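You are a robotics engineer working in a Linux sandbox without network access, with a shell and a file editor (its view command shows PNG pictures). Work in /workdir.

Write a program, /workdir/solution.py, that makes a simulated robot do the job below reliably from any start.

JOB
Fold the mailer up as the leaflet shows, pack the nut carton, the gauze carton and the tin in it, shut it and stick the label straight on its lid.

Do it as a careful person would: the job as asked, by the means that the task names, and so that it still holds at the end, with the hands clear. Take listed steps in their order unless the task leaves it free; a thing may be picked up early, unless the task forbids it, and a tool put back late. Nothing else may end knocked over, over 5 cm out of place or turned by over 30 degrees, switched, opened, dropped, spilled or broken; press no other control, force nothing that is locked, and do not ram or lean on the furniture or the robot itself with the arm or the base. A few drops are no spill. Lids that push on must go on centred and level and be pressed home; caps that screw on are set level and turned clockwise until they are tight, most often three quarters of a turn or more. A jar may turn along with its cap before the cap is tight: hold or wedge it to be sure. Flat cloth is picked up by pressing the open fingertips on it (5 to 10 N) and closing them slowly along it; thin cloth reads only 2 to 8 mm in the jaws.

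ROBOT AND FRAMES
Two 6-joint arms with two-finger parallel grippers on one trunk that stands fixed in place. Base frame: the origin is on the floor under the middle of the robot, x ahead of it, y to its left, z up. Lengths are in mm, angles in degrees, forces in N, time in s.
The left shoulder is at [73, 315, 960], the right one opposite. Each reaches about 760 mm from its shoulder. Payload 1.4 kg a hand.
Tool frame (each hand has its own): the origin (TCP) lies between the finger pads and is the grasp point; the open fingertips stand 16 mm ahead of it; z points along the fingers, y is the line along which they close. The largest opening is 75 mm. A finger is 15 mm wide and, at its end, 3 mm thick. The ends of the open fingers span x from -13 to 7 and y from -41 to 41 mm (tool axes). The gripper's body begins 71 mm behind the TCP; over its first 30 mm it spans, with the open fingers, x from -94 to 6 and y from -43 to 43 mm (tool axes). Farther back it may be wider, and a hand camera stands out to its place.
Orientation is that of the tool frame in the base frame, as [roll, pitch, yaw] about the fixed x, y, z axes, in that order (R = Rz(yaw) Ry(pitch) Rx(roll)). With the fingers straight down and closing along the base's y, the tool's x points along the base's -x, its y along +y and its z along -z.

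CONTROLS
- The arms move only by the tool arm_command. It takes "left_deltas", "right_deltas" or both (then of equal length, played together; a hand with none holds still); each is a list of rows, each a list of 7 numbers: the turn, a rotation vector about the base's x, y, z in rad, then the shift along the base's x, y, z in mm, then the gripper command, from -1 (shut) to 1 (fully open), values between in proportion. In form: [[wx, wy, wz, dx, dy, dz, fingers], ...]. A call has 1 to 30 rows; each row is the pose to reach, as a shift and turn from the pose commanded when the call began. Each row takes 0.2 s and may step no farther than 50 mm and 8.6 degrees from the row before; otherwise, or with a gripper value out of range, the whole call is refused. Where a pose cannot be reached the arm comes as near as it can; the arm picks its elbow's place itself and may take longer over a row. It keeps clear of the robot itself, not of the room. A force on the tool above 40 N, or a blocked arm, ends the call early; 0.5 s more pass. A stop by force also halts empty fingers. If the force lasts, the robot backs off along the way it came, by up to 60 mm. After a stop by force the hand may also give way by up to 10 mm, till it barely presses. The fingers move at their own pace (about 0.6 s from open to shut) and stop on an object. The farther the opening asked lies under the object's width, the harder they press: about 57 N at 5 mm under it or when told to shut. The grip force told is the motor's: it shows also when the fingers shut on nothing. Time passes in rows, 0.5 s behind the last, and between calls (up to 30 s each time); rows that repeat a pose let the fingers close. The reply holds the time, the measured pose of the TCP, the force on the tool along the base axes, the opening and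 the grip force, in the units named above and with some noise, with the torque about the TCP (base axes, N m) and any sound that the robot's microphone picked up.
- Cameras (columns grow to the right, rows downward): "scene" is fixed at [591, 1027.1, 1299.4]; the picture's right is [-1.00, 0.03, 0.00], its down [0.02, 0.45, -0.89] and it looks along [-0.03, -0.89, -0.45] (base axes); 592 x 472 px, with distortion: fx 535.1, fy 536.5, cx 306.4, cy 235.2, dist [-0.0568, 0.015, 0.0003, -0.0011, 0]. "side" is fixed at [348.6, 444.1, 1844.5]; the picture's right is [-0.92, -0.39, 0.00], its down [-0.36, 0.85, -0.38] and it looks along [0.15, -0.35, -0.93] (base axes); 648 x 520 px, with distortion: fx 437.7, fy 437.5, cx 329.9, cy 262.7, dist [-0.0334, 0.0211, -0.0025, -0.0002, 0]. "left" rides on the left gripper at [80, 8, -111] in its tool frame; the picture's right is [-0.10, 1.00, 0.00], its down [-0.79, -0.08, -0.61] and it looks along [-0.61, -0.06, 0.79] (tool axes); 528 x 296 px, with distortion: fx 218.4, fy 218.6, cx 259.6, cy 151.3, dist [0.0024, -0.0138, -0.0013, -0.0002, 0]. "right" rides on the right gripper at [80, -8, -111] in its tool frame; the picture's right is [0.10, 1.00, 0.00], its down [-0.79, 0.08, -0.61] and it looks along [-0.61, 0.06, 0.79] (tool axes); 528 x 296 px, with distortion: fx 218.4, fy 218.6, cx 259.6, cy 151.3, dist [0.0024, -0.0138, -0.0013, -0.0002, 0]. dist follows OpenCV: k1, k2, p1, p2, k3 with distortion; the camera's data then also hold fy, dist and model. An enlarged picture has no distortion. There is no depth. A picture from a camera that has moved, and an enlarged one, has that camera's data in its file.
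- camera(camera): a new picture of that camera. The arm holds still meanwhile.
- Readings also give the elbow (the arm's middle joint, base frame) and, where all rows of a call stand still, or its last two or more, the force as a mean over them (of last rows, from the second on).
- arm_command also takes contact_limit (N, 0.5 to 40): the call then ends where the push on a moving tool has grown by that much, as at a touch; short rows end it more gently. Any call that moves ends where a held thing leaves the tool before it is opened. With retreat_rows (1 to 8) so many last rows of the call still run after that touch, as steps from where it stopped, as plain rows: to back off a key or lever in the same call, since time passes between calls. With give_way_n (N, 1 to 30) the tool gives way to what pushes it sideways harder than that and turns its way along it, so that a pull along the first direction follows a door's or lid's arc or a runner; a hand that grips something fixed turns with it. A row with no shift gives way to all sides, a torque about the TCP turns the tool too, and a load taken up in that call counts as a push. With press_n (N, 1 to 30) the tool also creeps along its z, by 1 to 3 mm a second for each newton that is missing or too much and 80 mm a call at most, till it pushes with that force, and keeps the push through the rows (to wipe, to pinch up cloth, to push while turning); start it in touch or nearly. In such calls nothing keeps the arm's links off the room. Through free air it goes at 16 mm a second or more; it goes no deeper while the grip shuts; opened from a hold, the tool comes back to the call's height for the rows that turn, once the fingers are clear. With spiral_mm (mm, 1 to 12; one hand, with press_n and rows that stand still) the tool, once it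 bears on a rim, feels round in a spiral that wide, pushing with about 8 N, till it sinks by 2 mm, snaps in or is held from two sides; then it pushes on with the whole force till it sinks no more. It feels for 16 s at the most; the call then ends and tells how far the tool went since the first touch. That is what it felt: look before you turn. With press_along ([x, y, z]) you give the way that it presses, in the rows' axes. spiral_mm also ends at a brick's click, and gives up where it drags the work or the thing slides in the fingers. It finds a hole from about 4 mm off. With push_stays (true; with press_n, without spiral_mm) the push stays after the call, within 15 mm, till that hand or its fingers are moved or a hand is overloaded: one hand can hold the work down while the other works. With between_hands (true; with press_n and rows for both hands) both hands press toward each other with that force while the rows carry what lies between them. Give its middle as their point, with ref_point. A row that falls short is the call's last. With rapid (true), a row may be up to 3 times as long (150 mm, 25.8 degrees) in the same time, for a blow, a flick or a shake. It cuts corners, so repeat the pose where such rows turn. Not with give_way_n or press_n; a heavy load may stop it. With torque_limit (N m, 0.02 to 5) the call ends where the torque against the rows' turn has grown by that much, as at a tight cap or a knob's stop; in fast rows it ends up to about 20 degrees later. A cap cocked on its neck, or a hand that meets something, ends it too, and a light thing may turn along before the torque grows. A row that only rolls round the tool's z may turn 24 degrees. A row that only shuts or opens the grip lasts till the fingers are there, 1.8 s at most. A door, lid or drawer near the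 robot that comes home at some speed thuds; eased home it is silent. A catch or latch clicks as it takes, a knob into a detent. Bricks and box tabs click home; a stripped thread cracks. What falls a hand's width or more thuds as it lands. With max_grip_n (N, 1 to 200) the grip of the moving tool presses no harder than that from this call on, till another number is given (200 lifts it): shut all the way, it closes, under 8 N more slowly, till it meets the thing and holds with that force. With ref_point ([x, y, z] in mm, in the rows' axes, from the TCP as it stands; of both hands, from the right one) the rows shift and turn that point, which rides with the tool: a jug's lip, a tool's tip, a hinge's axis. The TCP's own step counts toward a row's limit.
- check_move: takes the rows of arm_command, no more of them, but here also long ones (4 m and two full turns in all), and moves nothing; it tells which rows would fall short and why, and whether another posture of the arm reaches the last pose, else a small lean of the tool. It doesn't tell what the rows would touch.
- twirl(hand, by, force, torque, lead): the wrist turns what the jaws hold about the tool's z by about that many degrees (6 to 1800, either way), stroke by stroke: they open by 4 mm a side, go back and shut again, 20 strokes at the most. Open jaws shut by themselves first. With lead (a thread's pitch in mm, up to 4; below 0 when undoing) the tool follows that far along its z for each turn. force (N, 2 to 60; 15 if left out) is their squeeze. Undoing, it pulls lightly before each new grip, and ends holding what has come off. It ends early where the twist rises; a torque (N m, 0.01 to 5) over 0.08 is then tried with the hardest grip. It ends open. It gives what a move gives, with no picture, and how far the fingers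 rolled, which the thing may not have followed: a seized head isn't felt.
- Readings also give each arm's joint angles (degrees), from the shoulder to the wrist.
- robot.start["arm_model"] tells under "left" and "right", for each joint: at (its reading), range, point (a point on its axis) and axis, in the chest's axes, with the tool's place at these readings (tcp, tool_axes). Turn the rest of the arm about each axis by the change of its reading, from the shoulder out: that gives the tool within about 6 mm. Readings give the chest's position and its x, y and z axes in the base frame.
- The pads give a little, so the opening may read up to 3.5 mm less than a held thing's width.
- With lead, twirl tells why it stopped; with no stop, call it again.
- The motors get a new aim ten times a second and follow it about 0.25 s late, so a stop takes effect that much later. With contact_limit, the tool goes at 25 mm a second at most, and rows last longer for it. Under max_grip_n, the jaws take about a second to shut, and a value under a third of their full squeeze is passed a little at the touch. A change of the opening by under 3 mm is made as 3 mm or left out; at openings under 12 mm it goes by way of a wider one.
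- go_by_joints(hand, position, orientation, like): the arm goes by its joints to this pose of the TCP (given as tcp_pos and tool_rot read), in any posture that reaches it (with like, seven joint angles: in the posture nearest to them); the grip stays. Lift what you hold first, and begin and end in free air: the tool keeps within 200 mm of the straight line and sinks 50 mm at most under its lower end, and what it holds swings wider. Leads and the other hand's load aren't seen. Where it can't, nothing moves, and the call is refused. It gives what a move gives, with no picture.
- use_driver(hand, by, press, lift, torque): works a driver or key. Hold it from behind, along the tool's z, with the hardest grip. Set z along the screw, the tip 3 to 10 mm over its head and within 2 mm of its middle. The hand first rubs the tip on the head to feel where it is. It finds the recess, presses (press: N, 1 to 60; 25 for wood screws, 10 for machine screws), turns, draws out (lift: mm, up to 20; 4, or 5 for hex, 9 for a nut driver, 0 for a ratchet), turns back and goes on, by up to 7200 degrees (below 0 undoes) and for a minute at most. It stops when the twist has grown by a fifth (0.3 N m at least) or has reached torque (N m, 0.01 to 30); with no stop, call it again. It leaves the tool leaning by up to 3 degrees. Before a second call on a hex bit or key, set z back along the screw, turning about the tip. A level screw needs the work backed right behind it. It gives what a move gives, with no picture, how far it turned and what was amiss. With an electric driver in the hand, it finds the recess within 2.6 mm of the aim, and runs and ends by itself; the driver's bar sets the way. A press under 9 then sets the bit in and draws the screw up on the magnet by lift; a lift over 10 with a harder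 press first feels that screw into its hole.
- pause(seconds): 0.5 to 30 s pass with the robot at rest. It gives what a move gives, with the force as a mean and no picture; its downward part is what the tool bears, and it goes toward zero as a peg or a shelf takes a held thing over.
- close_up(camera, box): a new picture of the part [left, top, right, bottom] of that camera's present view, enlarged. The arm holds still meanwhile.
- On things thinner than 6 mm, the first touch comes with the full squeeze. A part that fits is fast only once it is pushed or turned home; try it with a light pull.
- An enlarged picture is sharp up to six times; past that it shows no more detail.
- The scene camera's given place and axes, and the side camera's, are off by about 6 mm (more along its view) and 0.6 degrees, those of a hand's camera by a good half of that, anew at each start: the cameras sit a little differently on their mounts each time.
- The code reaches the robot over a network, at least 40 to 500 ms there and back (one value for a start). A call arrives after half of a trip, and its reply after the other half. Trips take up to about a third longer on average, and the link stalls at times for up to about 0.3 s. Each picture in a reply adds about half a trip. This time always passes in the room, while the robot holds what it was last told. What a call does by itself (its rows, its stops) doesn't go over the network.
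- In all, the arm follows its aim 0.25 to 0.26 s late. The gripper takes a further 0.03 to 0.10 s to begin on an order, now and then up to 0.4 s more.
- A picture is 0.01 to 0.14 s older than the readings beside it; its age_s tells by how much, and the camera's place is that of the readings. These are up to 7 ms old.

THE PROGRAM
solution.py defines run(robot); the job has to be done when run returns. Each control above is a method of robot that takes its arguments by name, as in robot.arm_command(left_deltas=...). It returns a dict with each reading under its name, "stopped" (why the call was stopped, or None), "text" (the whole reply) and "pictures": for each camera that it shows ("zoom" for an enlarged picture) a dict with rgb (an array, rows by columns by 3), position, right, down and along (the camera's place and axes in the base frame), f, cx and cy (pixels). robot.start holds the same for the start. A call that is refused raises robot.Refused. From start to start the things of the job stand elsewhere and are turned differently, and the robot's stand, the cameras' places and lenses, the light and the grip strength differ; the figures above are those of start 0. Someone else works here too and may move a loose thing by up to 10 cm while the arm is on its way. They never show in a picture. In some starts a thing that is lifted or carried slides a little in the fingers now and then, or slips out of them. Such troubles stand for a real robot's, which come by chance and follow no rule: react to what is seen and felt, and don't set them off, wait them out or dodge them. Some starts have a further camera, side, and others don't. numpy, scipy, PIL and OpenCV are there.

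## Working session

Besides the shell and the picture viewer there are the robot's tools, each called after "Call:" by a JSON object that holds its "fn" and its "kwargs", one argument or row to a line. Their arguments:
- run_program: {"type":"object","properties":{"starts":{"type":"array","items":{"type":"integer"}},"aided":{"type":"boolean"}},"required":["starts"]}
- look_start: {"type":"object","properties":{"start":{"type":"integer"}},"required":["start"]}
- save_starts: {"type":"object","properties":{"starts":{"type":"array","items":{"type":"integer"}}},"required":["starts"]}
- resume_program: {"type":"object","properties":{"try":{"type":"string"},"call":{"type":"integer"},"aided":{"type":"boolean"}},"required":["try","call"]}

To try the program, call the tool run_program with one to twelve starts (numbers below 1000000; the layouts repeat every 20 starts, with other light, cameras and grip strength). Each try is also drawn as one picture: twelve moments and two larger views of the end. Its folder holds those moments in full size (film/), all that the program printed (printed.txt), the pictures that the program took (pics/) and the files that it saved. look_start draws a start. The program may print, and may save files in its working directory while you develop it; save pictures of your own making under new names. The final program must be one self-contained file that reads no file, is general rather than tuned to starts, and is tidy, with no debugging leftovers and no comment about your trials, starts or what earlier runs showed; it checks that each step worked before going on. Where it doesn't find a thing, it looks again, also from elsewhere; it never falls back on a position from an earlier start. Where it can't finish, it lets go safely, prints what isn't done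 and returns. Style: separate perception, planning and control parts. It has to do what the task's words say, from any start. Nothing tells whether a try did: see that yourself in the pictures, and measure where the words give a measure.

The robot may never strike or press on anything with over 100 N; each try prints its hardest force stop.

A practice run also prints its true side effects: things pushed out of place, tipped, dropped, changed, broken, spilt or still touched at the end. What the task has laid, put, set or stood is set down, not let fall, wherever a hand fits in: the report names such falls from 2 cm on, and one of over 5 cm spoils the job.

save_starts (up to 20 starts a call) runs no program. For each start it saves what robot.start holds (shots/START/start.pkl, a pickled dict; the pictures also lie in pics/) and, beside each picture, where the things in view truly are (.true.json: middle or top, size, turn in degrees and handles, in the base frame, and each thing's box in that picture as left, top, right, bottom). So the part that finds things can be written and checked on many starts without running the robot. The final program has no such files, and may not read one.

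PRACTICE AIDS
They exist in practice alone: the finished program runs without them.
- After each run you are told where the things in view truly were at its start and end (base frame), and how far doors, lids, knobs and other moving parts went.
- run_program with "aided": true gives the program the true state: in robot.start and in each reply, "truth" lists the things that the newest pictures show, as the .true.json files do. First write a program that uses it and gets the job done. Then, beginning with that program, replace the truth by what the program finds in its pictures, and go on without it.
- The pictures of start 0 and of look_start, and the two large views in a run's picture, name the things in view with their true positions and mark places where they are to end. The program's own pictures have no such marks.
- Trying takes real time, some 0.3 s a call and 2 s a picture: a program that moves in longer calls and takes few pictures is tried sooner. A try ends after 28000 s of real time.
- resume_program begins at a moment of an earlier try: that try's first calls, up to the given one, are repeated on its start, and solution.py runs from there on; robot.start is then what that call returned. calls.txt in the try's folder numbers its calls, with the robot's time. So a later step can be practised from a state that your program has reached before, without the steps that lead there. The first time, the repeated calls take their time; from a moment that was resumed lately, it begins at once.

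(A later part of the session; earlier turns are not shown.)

Call:
{"fn": "run_program", "kwargs": {
  "starts": [1],
  "aided": true
}}

```text
start 1: the program ran to its end; ended at 25 s after 28 calls; force stops 0; side effects: none; picture: runs/005_start1/film.png
truly, at the start (base frame, mm): mailer middle [404.0, -60.0, 741.0], turned -97.0 degrees; nut carton middle [609.0, 330.0, 758.0], turned 74.0 degrees; mailer inside top [408.0, -60.0, 743.0], turned -97.0 degrees; gauze carton middle [537.0, 351.0, 758.0], turned 74.0 degrees; tin middle [462.0, 372.0, 758.0], turned 74.0 degrees; label middle [484.0, -322.0, 815.0], turned -72.0 degrees; mailer right inner wall middle [379.0, -259.0, 741.0], turned to 0.0 degrees (shut 90.0, open 0.0); mailer right wall top middle [384.0, -222.0, 741.0], turned to 0.0 degrees (shut 90.0, open 0.0); label feeder middle [522.0, -309.0, 777.0], turned -72.0 degrees; mailer right outer wall middle [388.0, -183.0, 741.0], turned to -0.0 degrees (shut 90.0, open 0.0); mailer right front ear middle [303.0, -157.0, 741.0], turned to -0.0 degrees (shut 90.0, open 0.0); mailer right back ear middle [478.0, -179.0, 741.0], turned to 0.0 degrees (shut 90.0, open 0.0); order parts board middle [537.0, 351.0, 745.0], turned 74.0 degrees; mailer right lid wing middle [567.0, -184.0, 741.0], turned to 0.0 degrees (shut 90.0, open 0.0); mailer front wall middle [315.0, -49.0, 741.0], turned to 0.0 degrees (shut 90.0, open 0.0)
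truly, at the end (base frame, mm): mailer middle [404.0, -60.0, 741.0], turned -97.0 degrees; nut carton middle [609.0, 330.0, 758.0], turned 74.0 degrees; mailer inside top [408.0, -60.0, 743.0], turned -97.0 degrees; gauze carton middle [537.0, 351.0, 758.0], turned 74.0 degrees; tin middle [462.0, 372.0, 758.0], turned 74.0 degrees; label middle [484.0, -322.0, 815.0], turned -72.0 degrees; mailer left inner wall middle [428.0, 140.0, 741.0], turned to 0.0 degrees (shut 90.0, open 0.0); mailer left wall top middle [424.0, 102.0, 741.0], turned to 0.0 degrees (shut 90.0, open 0.0); mailer left front ear middle [330.0, 59.0, 741.0], turned to -0.0 degrees (shut 90.0, open 0.0); mailer left outer wall middle [419.0, 63.0, 741.0], turned to -0.0 degrees (shut 90.0, open 0.0); mailer left back ear middle [504.0, 37.0, 741.0], turned to 0.0 degrees (shut 90.0, open 0.0); mailer front wall middle [315.0, -49.0, 741.0], turned to 0.0 degrees (shut 90.0, open 0.0); mailer right inner wall middle [379.0, -259.0, 741.0], turned to 0.0 degrees (shut 90.0, open 0.0); order parts board middle [537.0, 351.0, 745.0], turned 74.0 degrees; mailer right wall top middle [384.0, -222.0, 741.0], turned to 0.0 degrees (shut 90.0, open 0.0); label feeder middle [522.0, -309.0, 777.0], turned -72.0 degrees
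truly, parts that move: mailer right inner wall turns from 90 (shut) to 0 (open) degrees: 0 at the start, 0 to 0 on the way, 0 at the end; mailer right wall top turns from 90 (shut) to 0 (open) degrees: 0 at the start, 0 to 0 on the way, 0 at the end; mailer right outer wall turns from 90 (shut) to 0 (open) degrees: -0 at the start, -0 to -0 on the way, -0 at the end; mailer right front ear turns from 90 (shut) to 0 (open) degrees: -0 at the start, -0 to -0 on the way, -0 at the end; mailer right back ear turns from 90 (shut) to 0 (open) degrees: 0 at the start, 0 to 0 on the way, 0 at the end; mailer right lid wing turns from 90 (shut) to 0 (open) degrees: 0 at the start, 0 to 0 on the way, 0 at the end; mailer front wall turns from 90 (shut) to 0 (open) degrees: 0 at the start, 0 to 0 on the way, 0 at the end; mailer left inner wall turns from 90 (shut) to 0 (open) degrees: 0 at the start, 0 to 0 on the way, 0 at the end
(np.float64(7.213875518748587), np.float64(0.7140571235149691)) [-6.8  2.4 -0.2] [17.4, 15.7, 0.0, 110.1, 54.9, 89.7, 17.3] [ 17.6651862   16.50433966 108.84838509  54.64727525  90.
  17.6651862 ] [-4.7, 1.8, -0.7] None
(np.float64(4.925444142409901), np.float64(0.6401484932491316)) [-4.5  2.  -0.1] [17.4, 16.0, 0.0, 109.6, 54.9, 89.6, 17.4] [ 17.6651862   16.50433966 108.84838509  54.64727525  90.
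  17.6651862 ] [-2.4, 0.8, 0.2] None
(np.float64(2.083266665599951), np.float64(1.3160864487227806)) [-1.7  1.2  0.1] [23.1, 16.2, 0.0, 109.2, 54.9, 89.6, -20.7] [ 23.52962539  16.27752805 109.14725792  54.57521404  90.
 -21.47037461] [1.0, 0.6, -0.3] None
(np.float64(2.722131517763237), np.float64(1.7160818124665869)) [-0.4  1.  -2.5] [27.7, 12.9, 0.0, 114.2, 54.0, 89.6, -61.0] [ 28.07248694  11.72662839 114.94335493  53.33001668  90.
 -61.92751306] [3.6, -0.8, -0.5] None
(np.float64(2.789265136196267), np.float64(1.418350956757059)) [-0.3  1.2 -2.5] [27.6, 12.7, 0.0, 114.4, 53.9, 89.6, -61.4] [ 28.07248694  11.72662839 114.94335493  53.33001668  90.
 -61.92751306] [4.3, -1.1, 0.4] None
(np.float64(3.9572717874818797), np.float64(1.4171613695249818)) [-1.  -2.9 -2.5] [13.3, 13.5, 0.0, 113.6, 53.9, 89.6, 57.3] [ 12.88612987  12.31555277 114.21513483  53.4693124   90.
  57.88612987] [3.8, -1.4, 0.4] None
(np.float64(4.045985664828764), np.float64(1.7388946376314995)) [-1.  -3.1 -2.4] [12.1, 10.0, 0.0, 117.7, 53.5, 89.6, 80.9] [ 11.6272684    8.65972933 118.62828916  52.71198151  90.
  81.6272684 ] [3.6, -1.2, 0.4] None
```

```bash
cd /workdir && python3 - <<'EOF'
import pickle,numpy as np,cv2
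P=pickle.load(open('runs/005_start1/grip.pkl','rb'))
f=lambda im:cv2.resize(im,(500,400))
rows=[np.hstack([f(P[i][k]['rgb']) for i in (0,2,3,4)]) for k in ('wide','tip')]
rows.append(np.hstack([cv2.resize(P[i]['hand']['rgb'],(500,280)) for i in (0,1,3,6)]))
im=np.vstack(rows);im=(255*(im/255.)**.55).astype(np.uint8)
cv2.imwrite('/tmp/a.png',im[...,::-1])
EOF
```

```text
(no output)
```

View /tmp/a.png

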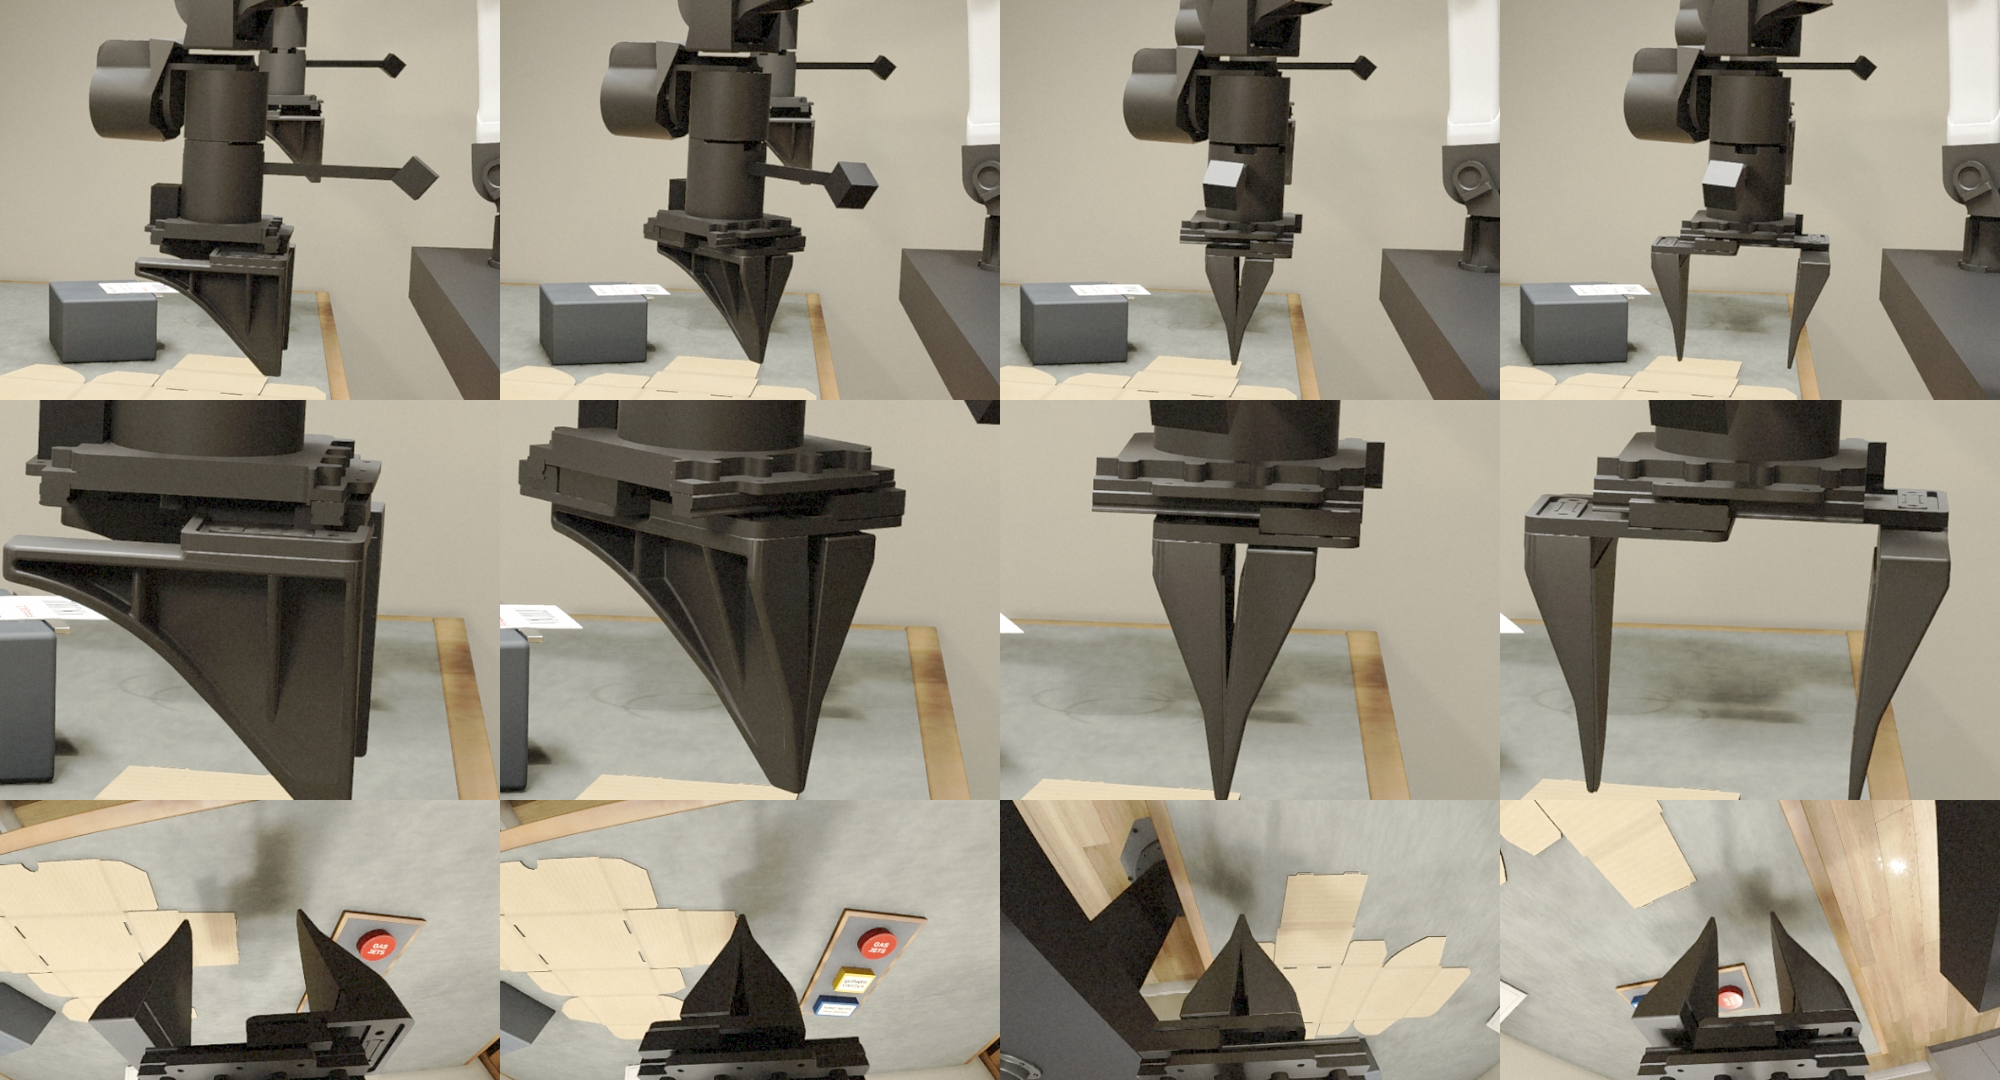

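```bash
cd /workdir
cat > src/exp.py <<'EOF'
import pickle
np.set_printoptions(suppress=True,precision=1,linewidth=200)
HANDS=('left','right')
def pose(r,h): return frame(Rotation.from_euler('xyz',r[h+'_tool_rot'],degrees=True).as_matrix(),r[h+'_tcp_pos'])
TIP=vec(1.5,0,16)
class X:
    def __init__(s,robot):
        s.robot=robot;s.r=robot.start
        if 'left_tcp_pos' not in s.r: s.r=robot.pause(seconds=0.5)
        s.cmd={h:pose(s.r,h) for h in HANDS};s.g={h:s.r[h+'_finger_gap']/37.5-1 for h in HANDS};s.shots=[];s.T={}
        s.g={h:float(np.clip(v,-1,1)) for h,v in s.g.items()}
        s.cams=dict(robot.start['pictures']);s.note(s.r)
    def note(s,r):
        s.fresh=[t['name'] for t in r.get('truth',[])]
        for t in r.get('truth',[]): s.T[t['name']]=t
    def M(s):
        m=s.T['mailer'];return flat_frame(*m['centre'][:2],m['yaw'])
    def go(s,left=None,right=None,gl=None,gr=None,v=25,hold=0):
        paths={}
        for h,P,g in (('left',left,gl),('right',right,gr)):
            if g is not None: s.g[h]=g/37.5-1
            if P is None and g is None: continue
            if P is None: P=[s.cmd[h]]*3
            if not isinstance(P,list): P=[P]
            A=s.cmd[h];out=[]
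            for B in P:
                d,a=apart(A,B);n=int(max(d/v,a/7))+1
                out+=[blend(A,B,i/n) for i in range(1,n+1)];A=B
            paths[h]=out
        n=max(map(len,paths.values()))+hold
        for h in paths: paths[h]+=[paths[h][-1]]*(n-len(paths[h]))
        for k in range(0,n,30):
            a={h+'_deltas':[[float(x) for x in list(rotvec_of(P[:3,:3]@s.cmd[h][:3,:3].T))+list(P[:3,3]-s.cmd[h][:3,3])+[s.g[h]]] for P in p[k:k+30]] for h,p in paths.items()}
            s.r=s.robot.arm_command(**a);s.note(s.r)
            for h,p in paths.items(): s.cmd[h]=p[k:k+30][-1]
            for l in s.r['text'].split('\n'):
                if not l.startswith(('left_','right_','time','chest')) and 'allow a turn' not in l: print('   !',l)
    def say(s,tag):
        Mi=inverse(s.M0);t=f"{tag:9s}"
        for h in HANDS:
            p=apply(Mi@pose(s.r,h),TIP);c=apply(Mi@s.cmd[h],TIP)
            t+=f" {h[0]}{p} e{c-p} F{(Mi[:3,:3]@s.r[h+'_ft_force']).round()}"
        m=s.T['mailer']
        print(t,apply(Mi,m['centre']).round(),m['yaw'],m['tilt'],' '.join(''.join(w[0] for w in n.split()[1:])+'=%d'%s.T[n]['now'] for n in sorted(s.fresh) if abs(s.T[n].get('now',0))>0))
    def snap(s,cam='scene',at=None,w=220):
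        if cam not in s.cams: s.cams[cam]=s.robot.camera(camera=cam)['pictures'][cam]
        c=s.cams[cam]
        if cam in HANDS: p=s.robot.camera(camera=cam)['pictures'][cam]
        else:
            q=np.array([c['right'],c['down'],c['along']])@((apply(s.M0,(0,0,60)) if at is None else at)-c['position'])
            u,v=c['f']*q[:2]/q[2]+[c['cx'],c['cy']];w=w*c['f']/q[2]
            H,W=c['rgb'].shape[:2]
            p=s.robot.close_up(camera=cam,box=[int(max(0,u-w)),int(max(0,v-.8*w)),int(min(W,u+w)),int(min(H,v+.8*w))])['pictures']['zoom']
        s.shots.append(p)
        ims=[cv2.resize(p['rgb'],(400,320),interpolation=cv2.INTER_AREA) for p in s.shots]
        ims+=[ims[0]*0]*(-len(ims)%4)
        cv2.imwrite('mont.png',np.vstack([np.hstack(ims[i:i+4]) for i in range(0,len(ims),4)])[...,::-1])
        return p
    def at(s,p,R,tip=TIP):
        return s.M0@frame(R,np.asarray(p,float)-R@tip)
EOF
cat > mk.sh <<'EOF'
#!/bin/bash
cat src/geo.py src/exp.py - > solution.py
EOF
chmod +x mk.sh; ./mk.sh <<'EOF'
def run(robot):
    x=X(robot);x.M0=x.M()
    Rr=aim((-.4,.1,-1),(0,-1,0)); Rl=aim((.45,0,-1),(0,-1,0))
    x.go(left=x.at((-245,0,40),Rl),right=[x.at((30,0,130),Rr),x.at((30,0,30),Rr)],gl=0,gr=0);x.say('above')
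    for z in (15,8,3,-2,-7,-12):
        x.go(left=x.at((-245,0,max(z,-3)),Rl),right=x.at((30,0,z),Rr),v=3,hold=2);x.say(f'z{z}')
    x.snap(at=apply(x.M0,(-233,0,10)),w=70);x.snap('left')
    for d in (238,232,226,220):
        x.go(left=x.at((-d,0,-3),Rl),v=2,hold=2);x.say(f'd{d}')
    x.snap('left')
    for a in (3,6,10,15):
        x.go(left=x.at((-88-132*np.cos(np.radians(a)),0,132*np.sin(np.radians(a))),Rl),v=2,hold=2);x.say(f'a{a}')
    x.snap('left')
    for a in (25,35,45,60,75,90,105):
        x.go(left=x.at((-88-128*np.cos(np.radians(a)),0,128*np.sin(np.radians(a))),Rl),v=5,hold=2);x.say(f'a{a}')
        if a in (45,90): x.snap()
    x.go(left=x.at((-250,0,150),Rl),v=10,hold=2);x.say('rel');x.snap()
    x.r=robot.pause(seconds=10);x.note(x.r);x.say('wait');x.snap('right')
EOF
```

```text
(no output)
```

Call:
{"fn": "run_program", "kwargs": {
  "starts": [1],
  "aided": true
}}

```text
start 1: the program ran to its end; ended at 64 s after 32 calls; force stops 0; side effects: parcel is still touched; picture: runs/006_start1/film.png
truly, at the start (base frame, mm): mailer middle [404.0, -60.0, 741.0], turned -97.0 degrees; nut carton middle [609.0, 330.0, 758.0], turned 74.0 degrees; mailer inside top [408.0, -60.0, 743.0], turned -97.0 degrees; gauze carton middle [537.0, 351.0, 758.0], turned 74.0 degrees; tin middle [462.0, 372.0, 758.0], turned 74.0 degrees; label middle [484.0, -322.0, 815.0], turned -72.0 degrees; mailer right inner wall middle [379.0, -259.0, 741.0], turned to 0.0 degrees (shut 90.0, open 0.0); mailer right wall top middle [384.0, -222.0, 741.0], turned to 0.0 degrees (shut 90.0, open 0.0); label feeder middle [522.0, -309.0, 777.0], turned -72.0 degrees; mailer right outer wall middle [388.0, -183.0, 741.0], turned to -0.0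 degrees (shut 90.0, open 0.0); mailer right front ear middle [303.0, -157.0, 741.0], turned to -0.0 degrees (shut 90.0, open 0.0); mailer right back ear middle [478.0, -179.0, 741.0], turned to 0.0 degrees (shut 90.0, open 0.0); order parts board middle [537.0, 351.0, 745.0], turned 74.0 degrees; mailer right lid wing middle [567.0, -184.0, 741.0], turned to 0.0 degrees (shut 90.0, open 0.0); mailer front wall middle [315.0, -49.0, 741.0], turned to 0.0 degrees (shut 90.0, open 0.0)
truly, at the end (base frame, mm): mailer middle [404.0, -58.0, 741.0], turned -97.0 degrees; nut carton middle [609.0, 330.0, 758.0], turned 74.0 degrees; mailer inside top [408.0, -58.0, 743.0], turned -97.0 degrees; gauze carton middle [537.0, 351.0, 758.0], turned 74.0 degrees; tin middle [462.0, 372.0, 758.0], turned 74.0 degrees; label middle [484.0, -322.0, 815.0], turned -72.0 degrees; mailer right outer wall middle [389.0, -181.0, 742.0], turned to 0.0 degrees (shut 90.0, open 0.0); mailer back wall middle [493.0, -69.0, 741.0], turned to -0.0 degrees (shut 90.0, open 0.0); mailer front wall middle [316.0, -47.0, 742.0], turned to 0.0 degrees (shut 90.0, open 0.0); mailer right back ear middle [478.0, -177.0, 742.0], turned to 0.0 degrees (shut 90.0, open 0.0); mailer right front ear middle [303.0, -155.0, 742.0], turned to 0.0 degrees (shut 90.0, open 0.0); mailer right wall top middle [384.0, -219.0, 742.0], turned to -0.0 degrees (shut 90.0, open 0.0); mailer left inner wall middle [429.0, 142.0, 742.0], turned to -0.0 degrees (shut 90.0, open 0.0); mailer left outer wall middle [420.0, 65.0, 742.0], turned to 0.0 degrees (shut 90.0, open 0.0); mailer right inner wall middle [379.0, -257.0, 742.0], turned to -0.0 degrees (shut 90.0, open 0.0); mailer left back ear middle [505.0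, 39.0, 742.0], turned to 0.0 degrees (shut 90.0, open 0.0)
truly, parts that move: mailer right inner wall turns from 90 (shut) to 0 (open) degrees: 0 at the start, 0 to 0 on the way, -0 at the end; mailer right wall top turns from 90 (shut) to 0 (open) degrees: 0 at the start, 0 to 0 on the way, -0 at the end; mailer right outer wall turns from 90 (shut) to 0 (open) degrees: -0 at the start, -0 to -0 on the way, 0 at the end; mailer right front ear turns from 90 (shut) to 0 (open) degrees: -0 at the start, -0 to -0 on the way, 0 at the end; mailer right back ear turns from 90 (shut) to 0 (open) degrees: 0 at the start, 0 to 0 on the way, 0 at the end; mailer right lid wing turns from 90 (shut) to 0 (open) degrees: 0 at the start, 0 to 0 on the way, 0 at the end; mailer front wall turns from 90 (shut) to 0 (open) degrees: 0 at the start, 0 to 0 on the way, 0 at the end; mailer left inner wall turns from 90 (shut) to 0 (open) degrees: 0 at the start, 0 to 0 on the way, -0 at the end
   3.7] e[  0.8  -8.  -15.7] F[ 1. -1.  6.] [-1. -0.  1.] -97.0 0 
d238      l[-243.7    6.5    5.8] e[ 5.7 -6.5 -8.8] F[-0. -0.  2.] r[29.1  8.1  3.7] e[  0.9  -8.1 -15.7] F[2. 0. 6.] [-1. -0.  1.] -97.0 0 
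d232      l[-237.4    6.6    5.4] e[ 5.4 -6.6 -8.4] F[-1.  1.  2.] r[29.1  8.1  3.7] e[  0.9  -8.1 -15.7] F[ 3. -1.  7.] [-1. -0.  1.] -97.0 0 
d226      l[-233.4    6.9    5.3] e[ 7.4 -6.9 -8.3] F[-1.  1.  2.] r[29.   8.1  3.7] e[  1.   -8.1 -15.7] F[ 2. -1.  7.] [-1. -0.  1.] -97.0 0 
d220      l[-232.8    6.7    5. ] e[12.8 -6.7 -8. ] F[-4.  1.  3.] r[29.   8.1  3.7] e[  1.   -8.1 -15.7] F[ 2. -0.  6.] [-1. -0.  1.] -97.0 0 
a3        l[-232.7    6.7    5.4] e[12.9 -6.7  1.5] F[-5.  2.  3.] r[29.   8.1  3.6] e[  1.   -8.1 -15.6] F[ 2. -1.  6.] [-1. -0.  1.] -97.0 0 
a6        l[-223.8    2.6    7.1] e[ 4.5 -2.6  6.7] F[-1.  2. -1.] r[29.   8.1  3.7] e[  1.   -8.1 -15.7] F[ 3. -0.  6.] [-1. -0.  1.] -97.0 0 
a10       l[-223.4   -1.6   11.7] e[ 5.4  1.6 11.2] F[-1.  3. -3.] r[28.9  8.1  3.7] e[  1.1  -8.1 -15.7] F[ 2. -0.  5.] [-1. -0.  1.] -97.0 0 
a15       l[-221.8   -4.9   20.3] e[ 6.3  4.9 13.8] F[-0.  1. -1.] r[28.9  8.1  3.7] e[  1.1  -8.1 -15.7] F[ 2. -1.  6.] [-1. -0.  1.] -97.0 0 
a25       l[-209.8   -7.3   38.5] e[ 5.8  7.3 15.6] F[-0. -1. -2.] r[28.8  8.2  3.7] e[  1.2  -8.2 -15.7] F[ 1. -1.  6.] [-1. -0.  1.] -97.0 0 
a35       l[-198.7   -6.7   58.4] e[ 5.8  6.7 15.1] F[-1.  0. -2.] r[28.8  8.2  3.7] e[  1.2  -8.2 -15.7] F[ 1. -1.  6.] [-1. -0.  1.] -97.0 0 
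a45       l[-184.3   -4.9   75.5] e[ 5.8  4.9 15. ] F[-1. -0. -2.] r[28.6  8.1  3.7] e[  1.4  -8.1 -15.7] F[ 1. -1.  7.] [-2. -0.  1.] -97.0 0 
a60       l[-156.9   -5.    95.9] e[ 4.9  5.  15. ] F[-1. -1. -2.] r[28.7  8.2  3.5] e[  1.3  -8.2 -15.5] F[ 2. -0.  6.] [-2. -0.  1.] -97.0 0 
a75       l[-124.6   -4.1  110.8] e[ 3.5  4.1 12.8] F[-0. -1. -2.] r[28.6  8.2  3.5] e[  1.4  -8.2 -15.5] F[ 1. -0.  5.] [-2. -0.  1.] -97.0 0 
a90       l[-90.6  -0.8 127.6] e[2.6 0.8 0.4] F[-2. -4.  0.] r[28.5  8.2  3.5] e[  1.5  -8.2 -15.5] F[ 3. -0.  6.] [-2. -0.  1.] -97.0 0 
a105      l[-57.5  -2.6 129.2] e[ 2.7  2.6 -5.5] F[-3. -6. -1.] r[28.4  8.2  3.5] e[  1.6  -8.2 -15.5] F[ 2. -1.  6.] [-2. -0.  1.] -97.0 0 
rel       l[-249.1   -4.8  136.2] e[-0.9  4.8 13.8] F[ 0.  1. -1.] r[28.2  8.3  3.5] e[  1.8  -8.3 -15.5] F[ 2. -1.  6.] [-2. -0.  1.] -97.0 0 
wait      l[-249.1   -4.7  136.2] e[-0.9  4.7 13.8] F[-0.  1. -2.] r[28.2  8.3  3.5] e[  1.8  -8.3 -15.5] F[2. 0. 6.] [-2. -0.  1.] -97.0 0
```

```bash
cd /workdir && head -7 runs/006_start1/printed.txt
```

```text
above     l[-249.3   -5.1   43.8] e[ 4.3  5.1 -3.8] F[ 0. -6.  0.] r[34.2  1.2 37.5] e[-4.2 -1.2 -7.5] F[-0.  1.  1.] [-0.  0.  1.] -97.0 0 
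z15       l[-249.3    4.2   22.7] e[ 4.3 -4.2 -7.7] F[-0.  0.  2.] r[31.2  7.  23.7] e[-1.2 -7.  -8.7] F[1. 1. 2.] [-0.  0.  1.] -97.0 0 
z8        l[-249.2    6.1   17.5] e[ 4.2 -6.1 -9.5] F[-0.  1.  2.] r[31.3  6.8 16.7] e[-1.3 -6.8 -8.7] F[-0.  0.  1.] [-0.  0.  1.] -97.0 0 
z3        l[-249.3    6.6   11.9] e[ 4.3 -6.6 -8.9] F[1. 1. 2.] r[31.2  7.  11.9] e[-1.2 -7.  -8.9] F[1. 1. 0.] [-0.  0.  1.] -97.0 0 
z-2       l[-249.2    6.2    7. ] e[ 4.2 -6.2 -9. ] F[-1.  0.  2.] r[30.7  7.7  7.3] e[-0.7 -7.7 -9.3] F[-0.  1.  2.] [-0.  0.  1.] -97.0 0 
z-7       l[-249.4    5.7    5.8] e[ 4.4 -5.7 -8.8] F[-1. -0.  2.] r[30.7  7.7  3.9] e[ -0.7  -7.7 -10.9] F[0. 1. 3.] [-0.  0.  1.] -97.0 0 
z-12      l[-249.4    5.7    5.8] e[ 4.4 -5.7 -8.8] F[-0.  0.  2.] r[29.2  8.   3.7] e[  0.8  -8.  -15.7] F[ 1. -1.  6.] [-1. -0.  1.] -97.0 0 
```

View /workdir/runs/006_start1/mont.png

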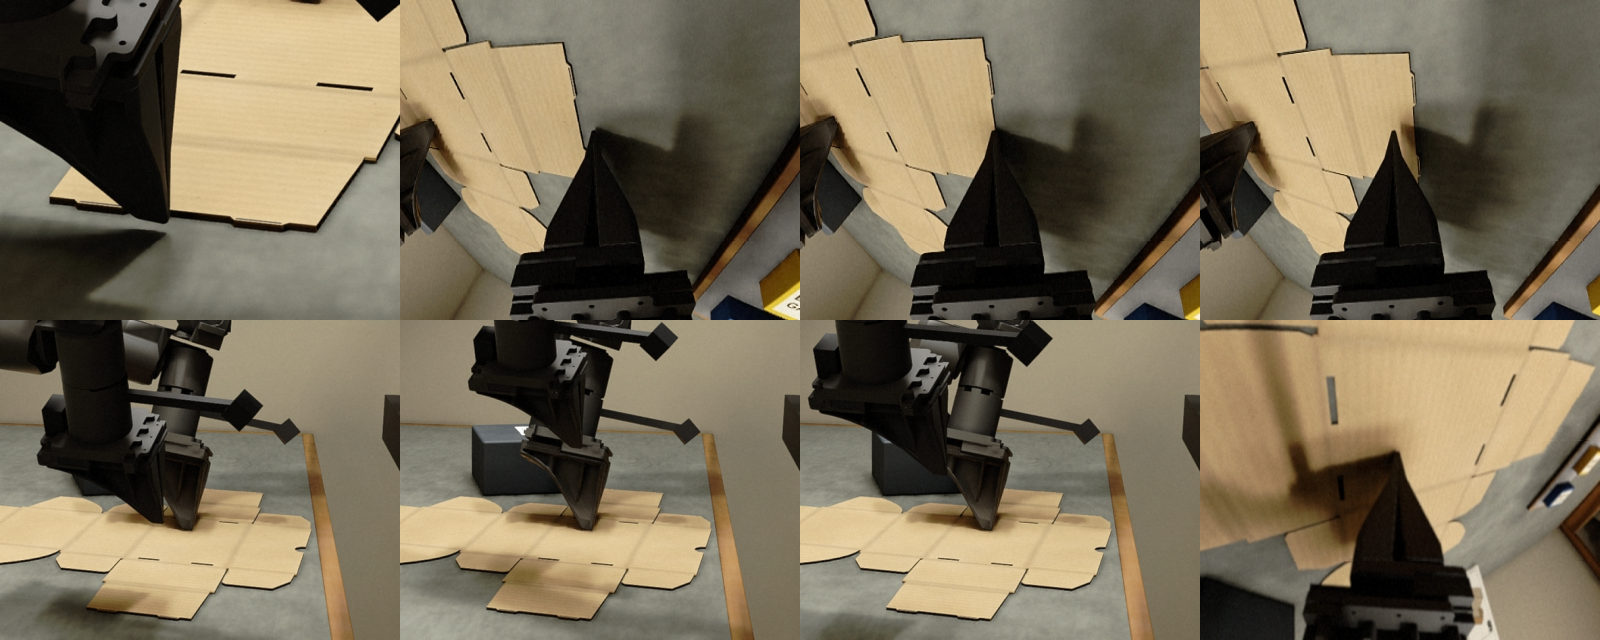

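```bash
cd /workdir && ./mk.sh <<'EOF'
def run(robot):
    x=X(robot);x.M0=x.M();rng=np.random.default_rng(1);log=[]
    home={h:frame(aim((0,0,-1),(-1,0,0)),(300,SIDE[h]*450,930)) for h in HANDS}
    x.go(**home,gl=0,gr=0)
    def rec(h,pic,tag):
        log.append(dict(h=h,tag=tag,qc=joints_for(h,x.cmd[h]),q=joints_for(h,pose(x.r,h)),qr=x.r[h+'_joint angles'],T=pose(x.r,h),F=x.r[h+'_ft_force'],gap=x.r[h+'_finger_gap'],t=x.r['time_s']))
        if pic: log[-1]['pic']=robot.camera(camera=h)['pictures'][h]
    for h in HANDS:
        n=0
        while n<22:
            p=apply(x.M0,(rng.uniform(-120,120),rng.uniform(-100,120),rng.uniform(40,170)))
            d=unit((p-BASE[h])*[1,1,0]);s=np.cross(UP,d)
            z=-UP+d*rng.uniform(-.1,.8)+s*rng.uniform(-.5,.5)
            T=frame(aim(z,rot(UP,rng.uniform(-90,90))@-d),p)
            if min(reach_margin(h,blend(x.cmd[h],T,k/10)) for k in range(1,11))<4: continue
            n+=1
            x.go(**{h:T},v=20);rec(h,0,'big')
            x.r=robot.pause(seconds=1);rec(h,1,'wait')
            if n%3==0:
                sg=rng.choice([-1,1],6)
                for dq in (1.5,1.5,.1,.1,.2,.2,.5,-1,-.5,-.5,-.5,-.5,-.5):
                    q=joints_for(h,x.cmd[h])+sg*dq*np.array([1,.9,.9,1,1,1])*np.array([1,-sg[1],-sg[2],1,1,1])
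                    x.go(**{h:link_frames(h,q)[-1]},v=10);rec(h,0,'small')
        x.go(**{h:home[h]})
    pickle.dump(dict(log=log,M=x.M0,start=robot.start),open('cal.pkl','wb'))
EOF
```

```text
(no output)
```

Call:
{"fn": "run_program", "kwargs": {
  "starts": [1,19],
  "aided": true
}}

```text
start 1: the program ran to its end; ended at 395 s after 317 calls; force stops 0; side effects: none; picture: runs/007_start1/film.png
truly, at the start (base frame, mm): mailer middle [404.0, -60.0, 741.0], turned -97.0 degrees; nut carton middle [609.0, 330.0, 758.0], turned 74.0 degrees; mailer inside top [408.0, -60.0, 743.0], turned -97.0 degrees; gauze carton middle [537.0, 351.0, 758.0], turned 74.0 degrees; tin middle [462.0, 372.0, 758.0], turned 74.0 degrees; label middle [484.0, -322.0, 815.0], turned -72.0 degrees; mailer right inner wall middle [379.0, -259.0, 741.0], turned to 0.0 degrees (shut 90.0, open 0.0); mailer right wall top middle [384.0, -222.0, 741.0], turned to 0.0 degrees (shut 90.0, open 0.0); label feeder middle [522.0, -309.0, 777.0], turned -72.0 degrees; mailer right outer wall middle [388.0, -183.0, 741.0], turned to -0.0 degrees (shut 90.0, open 0.0); mailer right front ear middle [303.0, -157.0, 741.0], turned to -0.0 degrees (shut 90.0, open 0.0); mailer right back ear middle [478.0, -179.0, 741.0], turned to 0.0 degrees (shut 90.0, open 0.0); order parts board middle [537.0, 351.0, 745.0], turned 74.0 degrees; mailer right lid wing middle [567.0, -184.0, 741.0], turned to 0.0 degrees (shut 90.0, open 0.0); mailer front wall middle [315.0, -49.0, 741.0], turned to 0.0 degrees (shut 90.0, open 0.0)
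truly, at the end (base frame, mm): mailer middle [404.0, -60.0, 741.0], turned -97.0 degrees; nut carton middle [609.0, 330.0, 758.0], turned 74.0 degrees; mailer inside top [408.0, -60.0, 743.0], turned -97.0 degrees; gauze carton middle [537.0, 351.0, 758.0], turned 74.0 degrees; tin middle [462.0, 372.0, 758.0], turned 74.0 degrees; label middle [484.0, -322.0, 815.0], turned -72.0 degrees; mailer right inner wall middle [379.0, -259.0, 741.0], turned to 0.0 degrees (shut 90.0, open 0.0); mailer right wall top middle [384.0, -222.0, 741.0], turned to 0.0 degrees (shut 90.0, open 0.0); label feeder middle [522.0, -309.0, 777.0], turned -72.0 degrees; order parts board middle [537.0, 351.0, 745.0], turned 74.0 degrees; mailer right outer wall middle [388.0, -183.0, 741.0], turned to -0.0 degrees (shut 90.0, open 0.0); mailer right front ear middle [303.0, -157.0, 741.0], turned to -0.0 degrees (shut 90.0, open 0.0); mailer right back ear middle [478.0, -179.0, 741.0], turned to 0.0 degrees (shut 90.0, open 0.0); mailer left inner wall middle [428.0, 140.0, 741.0], turned to 0.0 degrees (shut 90.0, open 0.0); mailer left wall top middle [424.0, 102.0, 741.0], turned to 0.0 degrees (shut 90.0, open 0.0); mailer right lid wing middle [567.0, -184.0, 741.0], turned to 0.0 degrees (shut 90.0, open 0.0)
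truly, parts that move: mailer right inner wall turns from 90 (shut) to 0 (open) degrees: 0 at the start, 0 to 0 on the way, 0 at the end; mailer right wall top turns from 90 (shut) to 0 (open) degrees: 0 at the start, 0 to 0 on the way, 0 at the end; mailer right outer wall turns from 90 (shut) to 0 (open) degrees: -0 at the start, -0 to -0 on the way, -0 at the end; mailer right front ear turns from 90 (shut) to 0 (open) degrees: -0 at the start, -0 to -0 on the way, -0 at the end; mailer right back ear turns from 90 (shut) to 0 (open) degrees: 0 at the start, 0 to 0 on the way, 0 at the end; mailer right lid wing turns from 90 (shut) to 0 (open) degrees: 0 at the start, 0 to 0 on the way, 0 at the end; mailer front wall turns from 90 (shut) to 0 (open) degrees: 0 at the start, 0 to 0 on the way, 0 at the end; mailer left inner wall turns from 90 (shut) to 0 (open) degrees: 0 at the start, 0 to 0 on the way, 0 at the end

start 19: the program ran to its end; ended at 382 s after 317 calls; force stops 0; side effects: none; picture: runs/007_start19/film.png
truly, at the start (base frame, mm): mailer middle [398.0, 65.0, 741.0], turned -92.0 degrees; nut carton middle [451.0, 369.0, 758.0], turned 88.0 degrees; mailer inside top [402.0, 65.0, 743.0], turned -92.0 degrees; gauze carton middle [376.0, 371.0, 758.0], turned 88.0 degrees; tin middle [298.0, 374.0, 758.0], turned 88.0 degrees; label middle [437.0, -221.0, 815.0], turned -116.0 degrees; label feeder middle [473.0, -238.0, 777.0], turned -116.0 degrees; mailer left inner wall middle [404.0, 266.0, 741.0], turned to 0.0 degrees (shut 90.0, open 0.0); order parts board middle [376.0, 371.0, 745.0], turned 88.0 degrees; mailer left wall top middle [403.0, 228.0, 741.0], turned to 0.0 degrees (shut 90.0, open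 0.0); mailer left front ear middle [313.0, 177.0, 741.0], turned to -0.0 degrees (shut 90.0, open 0.0); mailer left outer wall middle [402.0, 189.0, 741.0], turned to -0.0 degrees (shut 90.0, open 0.0); mailer right inner wall middle [391.0, -136.0, 741.0], turned to 0.0 degrees (shut 90.0, open 0.0); mailer left back ear middle [489.0, 171.0, 741.0], turned to 0.0 degrees (shut 90.0, open 0.0); mailer front wall middle [308.0, 68.0, 741.0], turned to 0.0 degrees (shut 90.0, open 0.0); mailer right wall top middle [392.0, -98.0, 741.0], turned to 0.0 degrees (shut 90.0, open 0.0)
truly, at the end (base frame, mm): mailer middle [398.0, 65.0, 741.0], turned -92.0 degrees; nut carton middle [451.0, 369.0, 758.0], turned 88.0 degrees; mailer inside top [402.0, 65.0, 743.0], turned -92.0 degrees; gauze carton middle [376.0, 371.0, 758.0], turned 88.0 degrees; tin middle [298.0, 374.0, 758.0], turned 88.0 degrees; label middle [437.0, -221.0, 815.0], turned -116.0 degrees; order parts board middle [376.0, 371.0, 745.0], turned 88.0 degrees; mailer left inner wall middle [404.0, 266.0, 741.0], turned to 0.0 degrees (shut 90.0, open 0.0); mailer left wall top middle [403.0, 228.0, 741.0], turned to 0.0 degrees (shut 90.0, open 0.0); label feeder middle [473.0, -238.0, 777.0], turned -116.0 degrees; mailer left front ear middle [313.0, 177.0, 741.0], turned to -0.0 degrees (shut 90.0, open 0.0); mailer left outer wall middle [402.0, 189.0, 741.0], turned to -0.0 degrees (shut 90.0, open 0.0); mailer right inner wall middle [391.0, -136.0, 741.0], turned to 0.0 degrees (shut 90.0, open 0.0); mailer left back ear middle [489.0, 171.0, 741.0], turned to 0.0 degrees (shut 90.0, open 0.0); mailer right wall top middle [392.0, -98.0, 741.0], turned to 0.0 degrees (shut 90.0, open 0.0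); mailer front wall middle [308.0, 68.0, 741.0], turned to 0.0 degrees (shut 90.0, open 0.0)
truly, parts that move: mailer left inner wall turns from 90 (shut) to 0 (open) degrees: 0 at the start, 0 to 0 on the way, 0 at the end; mailer left wall top turns from 90 (shut) to 0 (open) degrees: 0 at the start, 0 to 0 on the way, 0 at the end; mailer left front ear turns from 90 (shut) to 0 (open) degrees: -0 at the start, -0 to -0 on the way, -0 at the end; mailer left outer wall turns from 90 (shut) to 0 (open) degrees: -0 at the start, -0 to -0 on the way, -0 at the end; mailer right inner wall turns from 90 (shut) to 0 (open) degrees: 0 at the start, 0 to 0 on the way, 0 at the end; mailer left back ear turns from 90 (shut) to 0 (open) degrees: 0 at the start, 0 to 0 on the way, 0 at the end; mailer front wall turns from 90 (shut) to 0 (open) degrees: 0 at the start, 0 to 0 on the way, 0 at the end; mailer right wall top turns from 90 (shut) to 0 (open) degrees: 0 at the start, 0 to 0 on the way, 0 at the end
```

```bash
cd /workdir; cat runs/007_start*/printed.txt | cut -c1-200 | head; python3 - <<'EOF'
import pickle,numpy as np
np.set_printoptions(suppress=True,precision=2,linewidth=200,formatter={'float':'{:6.2f}'.format})
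L=pickle.load(open('runs/007_start1/cal.pkl','rb'))['log']
for i in range(1,40):
    l=L[i];print(l['tag'][:3],'dc',l['qc']-L[i-1]['qc'],'dq',l['q']-L[i-1]['q'],'e',l['qc']-l['q'])
for s in (1,19):
  L=pickle.load(open(f'runs/007_start{s}/cal.pkl','rb'))['log']
  for h in ('left','right'):
    I=[i for i in range(2,len(L)) if L[i]['h']==h and L[i-2]['h']==h and L[i]['tag']=='wait']
    d=np.array([L[i]['qc']-L[i-2]['qc'] for i in I]);e=np.array([L[i]['qc']-L[i]['q'] for i in I])
    for sg in (1,-1):
        print(s,h,sg,np.array([np.median(e[d[:,j]*sg>6,j]) for j in range(6)]),np.array([np.std(e[d[:,j]*sg>6,j]) for j in range(6)]))
EOF
```

```text
wai dc [  0.00   0.00   0.00   0.00   0.00   0.00] dq [  0.02   0.23  -0.44   0.13  -0.09  -0.21] e [  0.31   1.26  -1.13  -0.57  -0.52  -0.58]
big dc [ -5.08   7.85 -24.53  38.08 -11.05  -4.56] dq [ -4.45   7.33 -23.97  33.48 -10.05  -4.01] e [ -0.32   1.78  -1.70   4.03  -1.52  -1.14]
wai dc [  0.00   0.00   0.00   0.00   0.00   0.00] dq [  0.00   0.71  -1.12   3.67  -0.65  -0.60] e [ -0.32   1.08  -0.57   0.36  -0.86  -0.55]
big dc [  2.94 -35.62  49.49  -7.01  18.85  96.92] dq [  2.21 -32.86  47.91  -7.68  17.31  93.81] e [  0.41  -1.68   1.01   1.03   0.68   2.57]
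wai dc [  0.00   0.00   0.00   0.00   0.00   0.00] dq [  0.01  -0.02   0.02   0.42   0.31   1.98] e [  0.40  -1.66   0.99   0.60   0.37   0.58]
sma dc [  1.50  -1.35  -1.35   1.50  -1.50   1.50] dq [  1.52  -1.56   0.07   1.32  -0.33   1.38] e [  0.38  -1.45  -0.44   0.78  -0.80   0.70]
sma dc [  1.50  -1.35  -1.35   1.50  -1.50   1.50] dq [  1.52  -1.68  -0.27   1.20  -1.47   1.70] e [  0.37  -1.12  -1.52   1.08  -0.83   0.50]
sma dc [  0.10  -0.09  -0.09   0.10  -0.10   0.10] dq [ -0.03   0.06  -0.21   0.17  -0.18   0.10] e [  0.49  -1.27  -1.40   1.01  -0.74   0.50]
sma dc [  0.10  -0.09  -0.09   0.10  -0.10   0.10] dq [  0.28  -0.05  -0.25   0.28   0.05   0.27] e [  0.32  -1.31  -1.25   0.83  -0.89   0.32]
sma dc [  0.20  -0.18  -0.18   0.20  -0.20   0.20] dq [  0.09   0.06  -0.35   0.31  -0.18   0.12] e [  0.43  -1.54  -1.08   0.72  -0.91   0.40]
sma dc [  0.20  -0.18  -0.18   0.20  -0.20   0.20] dq [  0.08  -0.47  -0.02   0.14  -0.43   0.17] e [  0.55  -1.25  -1.23   0.78  -0.68   0.43]
sma dc [  0.50  -0.45  -0.45   0.50  -0.50   0.50] dq [  0.66  -0.18  -0.69   0.49  -0.31   0.25] e [  0.39  -1.52  -0.99   0.78  -0.87   0.68]
sma dc [ -1.00   0.90   0.90  -1.00   1.00  -1.00] dq [ -0.29   0.03  -0.11   0.17   0.03   0.10] e [ -0.32  -0.65   0.02  -0.39   0.10  -0.41]
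sma dc [ -0.50   0.45   0.45  -0.50   0.50  -0.50] dq [ -0.36   0.06   0.02  -0.17   0.10  -0.48] e [ -0.46  -0.26   0.45  -0.72   0.50  -0.43]
sma dc [ -0.50   0.45   0.45  -0.50   0.50  -0.50] dq [ -0.60  -0.01   0.31  -0.50   0.26  -0.65] e [ -0.35   0.20   0.59  -0.72   0.74  -0.28]
sma dc [ -0.50   0.45   0.45  -0.50   0.50  -0.50] dq [ -0.48   0.07   0.55  -0.49   0.52  -0.09] e [ -0.37   0.58   0.49  -0.73   0.72  -0.70]
sma dc [ -0.50   0.45   0.45  -0.50   0.50  -0.50] dq [ -0.43   0.08  -0.01  -0.21   0.48  -0.62] e [ -0.44   0.95   0.95  -1.02   0.75  -0.57]
sma dc [ -0.50   0.45   0.45  -0.50   0.50  -0.50] dq [ -0.60   0.35   0.63  -0.72   0.43  -0.70] e [ -0.34   1.05   0.77  -0.80   0.82  -0.38]
big dc [ -0.95  -1.37  -0.34  -5.27 -20.75 -63.57] dq [ -0.93   0.03   1.27  -6.86 -18.97 -62.30] e [ -0.36  -0.35  -0.85   0.79  -0.96  -1.65]
wai dc [  0.00   0.00   0.00   0.00   0.00   0.00] dq [  0.01  -0.07   0.10  -0.08  -0.22  -0.95] e [ -0.37  -0.28  -0.95   0.88  -0.74  -0.70]
big dc [-11.97   6.89  -5.53  -6.52   7.06  37.39] dq [-11.99   5.46  -5.40  -4.79   5.25  34.38] e [ -0.35   1.14  -1.08  -0.85   1.07   2.31]
wai dc [  0.00   0.00   0.00   0.00   0.00   0.00] dq [ -0.08   0.03  -0.02  -0.06   0.36   1.78] e [ -0.27   1.11  -1.06  -0.79   0.71   0.53]
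big dc [ 33.52   7.30  -0.95 -20.19  10.64 -35.44] dq [ 32.87   7.11  -0.60 -20.16  10.41 -33.51] e [  0.38   1.30  -1.42  -0.82   0.94  -1.40]
wai dc [  0.00   0.00   0.00   0.00   0.00   0.00] dq [  0.09   0.02  -0.01  -0.23   0.34  -0.92] e [  0.29   1.28  -1.41  -0.59   0.60  -0.48]
sma dc [  1.50  -1.35  -1.35   1.50  -1.50   1.50] dq [  1.46  -0.09  -1.70   0.14  -0.16   0.54] e [  0.33   0.02  -1.06   0.77  -0.74   0.48]
sma dc [  1.50  -1.35  -1.35   1.50  -1.50   1.50] dq [  1.44  -0.14  -1.17   1.23  -1.48   1.40] e [  0.39  -1.18  -1.24   1.04  -0.76   0.59]
sma dc [  0.10  -0.09  -0.09   0.10  -0.10   0.10] dq [ -0.02  -0.07   0.13   0.12  -0.24   0.15] e [  0.51  -1.20  -1.46   1.02  -0.62   0.53]
sma dc [  0.10  -0.09  -0.09   0.10  -0.10   0.10] dq [  0.20   0.02  -0.39   0.31   0.03   0.17] e [  0.41  -1.31  -1.17   0.82  -0.75   0.46]
sma dc [  0.20  -0.18  -0.18   0.20  -0.20   0.20] dq [  0.19  -0.02  -0.16   0.13  -0.14   0.28] e [  0.42  -1.47  -1.19   0.89  -0.80   0.39]
sma dc [  0.20  -0.18  -0.18   0.20  -0.20   0.20] dq [  0.19   0.03  -0.22   0.34  -0.12   0.33] e [  0.43  -1.68  -1.14   0.75  -0.88   0.26]
sma dc [  0.50  -0.45  -0.45   0.50  -0.50   0.50] dq [  0.59  -0.41  -0.41   0.44  -0.50   0.17] e [  0.34  -1.71  -1.18   0.80  -0.88   0.59]
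sma dc [ -1.00   0.90   0.90  -1.00   1.00  -1.00] dq [ -0.27  -0.15   0.13   0.01   0.02   0.02] e [ -0.39  -0.66  -0.41  -0.21   0.10  -0.43]
sma dc [ -0.50   0.45   0.45  -0.50   0.50  -0.50] dq [ -0.44   0.20  -0.22   0.12   0.05  -0.21] e [ -0.45  -0.42   0.25  -0.83   0.56  -0.73]
sma dc [ -0.50   0.45   0.45  -0.50   0.50  -0.50] dq [ -0.46  -0.03   0.06  -0.12   0.27  -0.59] e [ -0.49   0.06   0.64  -1.21   0.78  -0.64]
sma dc [ -0.50   0.45   0.45  -0.50   0.50  -0.50] dq [ -0.43   0.03   0.14  -0.46   0.90  -0.33] e [ -0.56   0.48   0.95  -1.24   0.38  -0.82]
sma dc [ -0.50   0.45   0.45  -0.50   0.50  -0.50] dq [ -0.54   0.02   0.74  -0.61   0.34  -0.60] e [ -0.53   0.92   0.66  -1.13   0.54  -0.72]
sma dc [ -0.50   0.45   0.45  -0.50   0.50  -0.50] dq [ -0.50   0.02   0.07  -0.35   0.40  -0.66] e [ -0.53   1.35   1.04  -1.28   0.63  -0.56]
big dc [-18.48  -4.45  10.19   1.42  15.98 -33.32] dq [-18.80  -1.48  10.14   1.54  15.87 -32.89] e [ -0.22  -1.62   1.10  -1.40   0.74  -0.99]
wai dc [  0.00   0.00   0.00   0.00   0.00   0.00] dq [  0.01   0.02   0.14  -0.32   0.31  -0.37] e [ -0.23  -1.64   0.96  -1.08   0.43  -0.62]
1 left 1 [  0.37   1.28   0.64   0.82   0.65   0.51] [  0.06   0.11   0.21   0.55   0.23   0.06]
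1 left -1 [ -0.41  -1.53  -1.10  -0.65  -0.70  -0.56] [  0.13   0.20   0.33   0.49   0.35   0.15]
1 right 1 [  0.25   1.28   0.71   0.75   0.77   0.58] [  0.12   0.10   0.18   0.24   0.13   0.16]
1 right -1 [ -0.40  -1.47  -1.10  -0.83  -0.60  -0.60] [  0.08   0.14   0.21   0.72   0.33   0.12]
19 left 1 [  0.29   1.09   0.68   0.63   0.76   0.73] [  0.12   1.05   0.17   0.54   0.16   0.08]
19 left -1 [ -0.21  -1.26  -1.12  -0.57  -0.74  -0.59] [  0.06   0.19   0.37   0.08   0.23   0.08]
19 right 1 [  0.10   1.25   0.74   0.49   0.73   0.39] [  0.15   0.18   0.74   0.26   0.17   0.10]
19 right -1 [ -0.25  -1.25  -1.02  -0.87  -0.85  -0.59] [  0.10   0.22   0.31   0.40   0.10   0.09]
```

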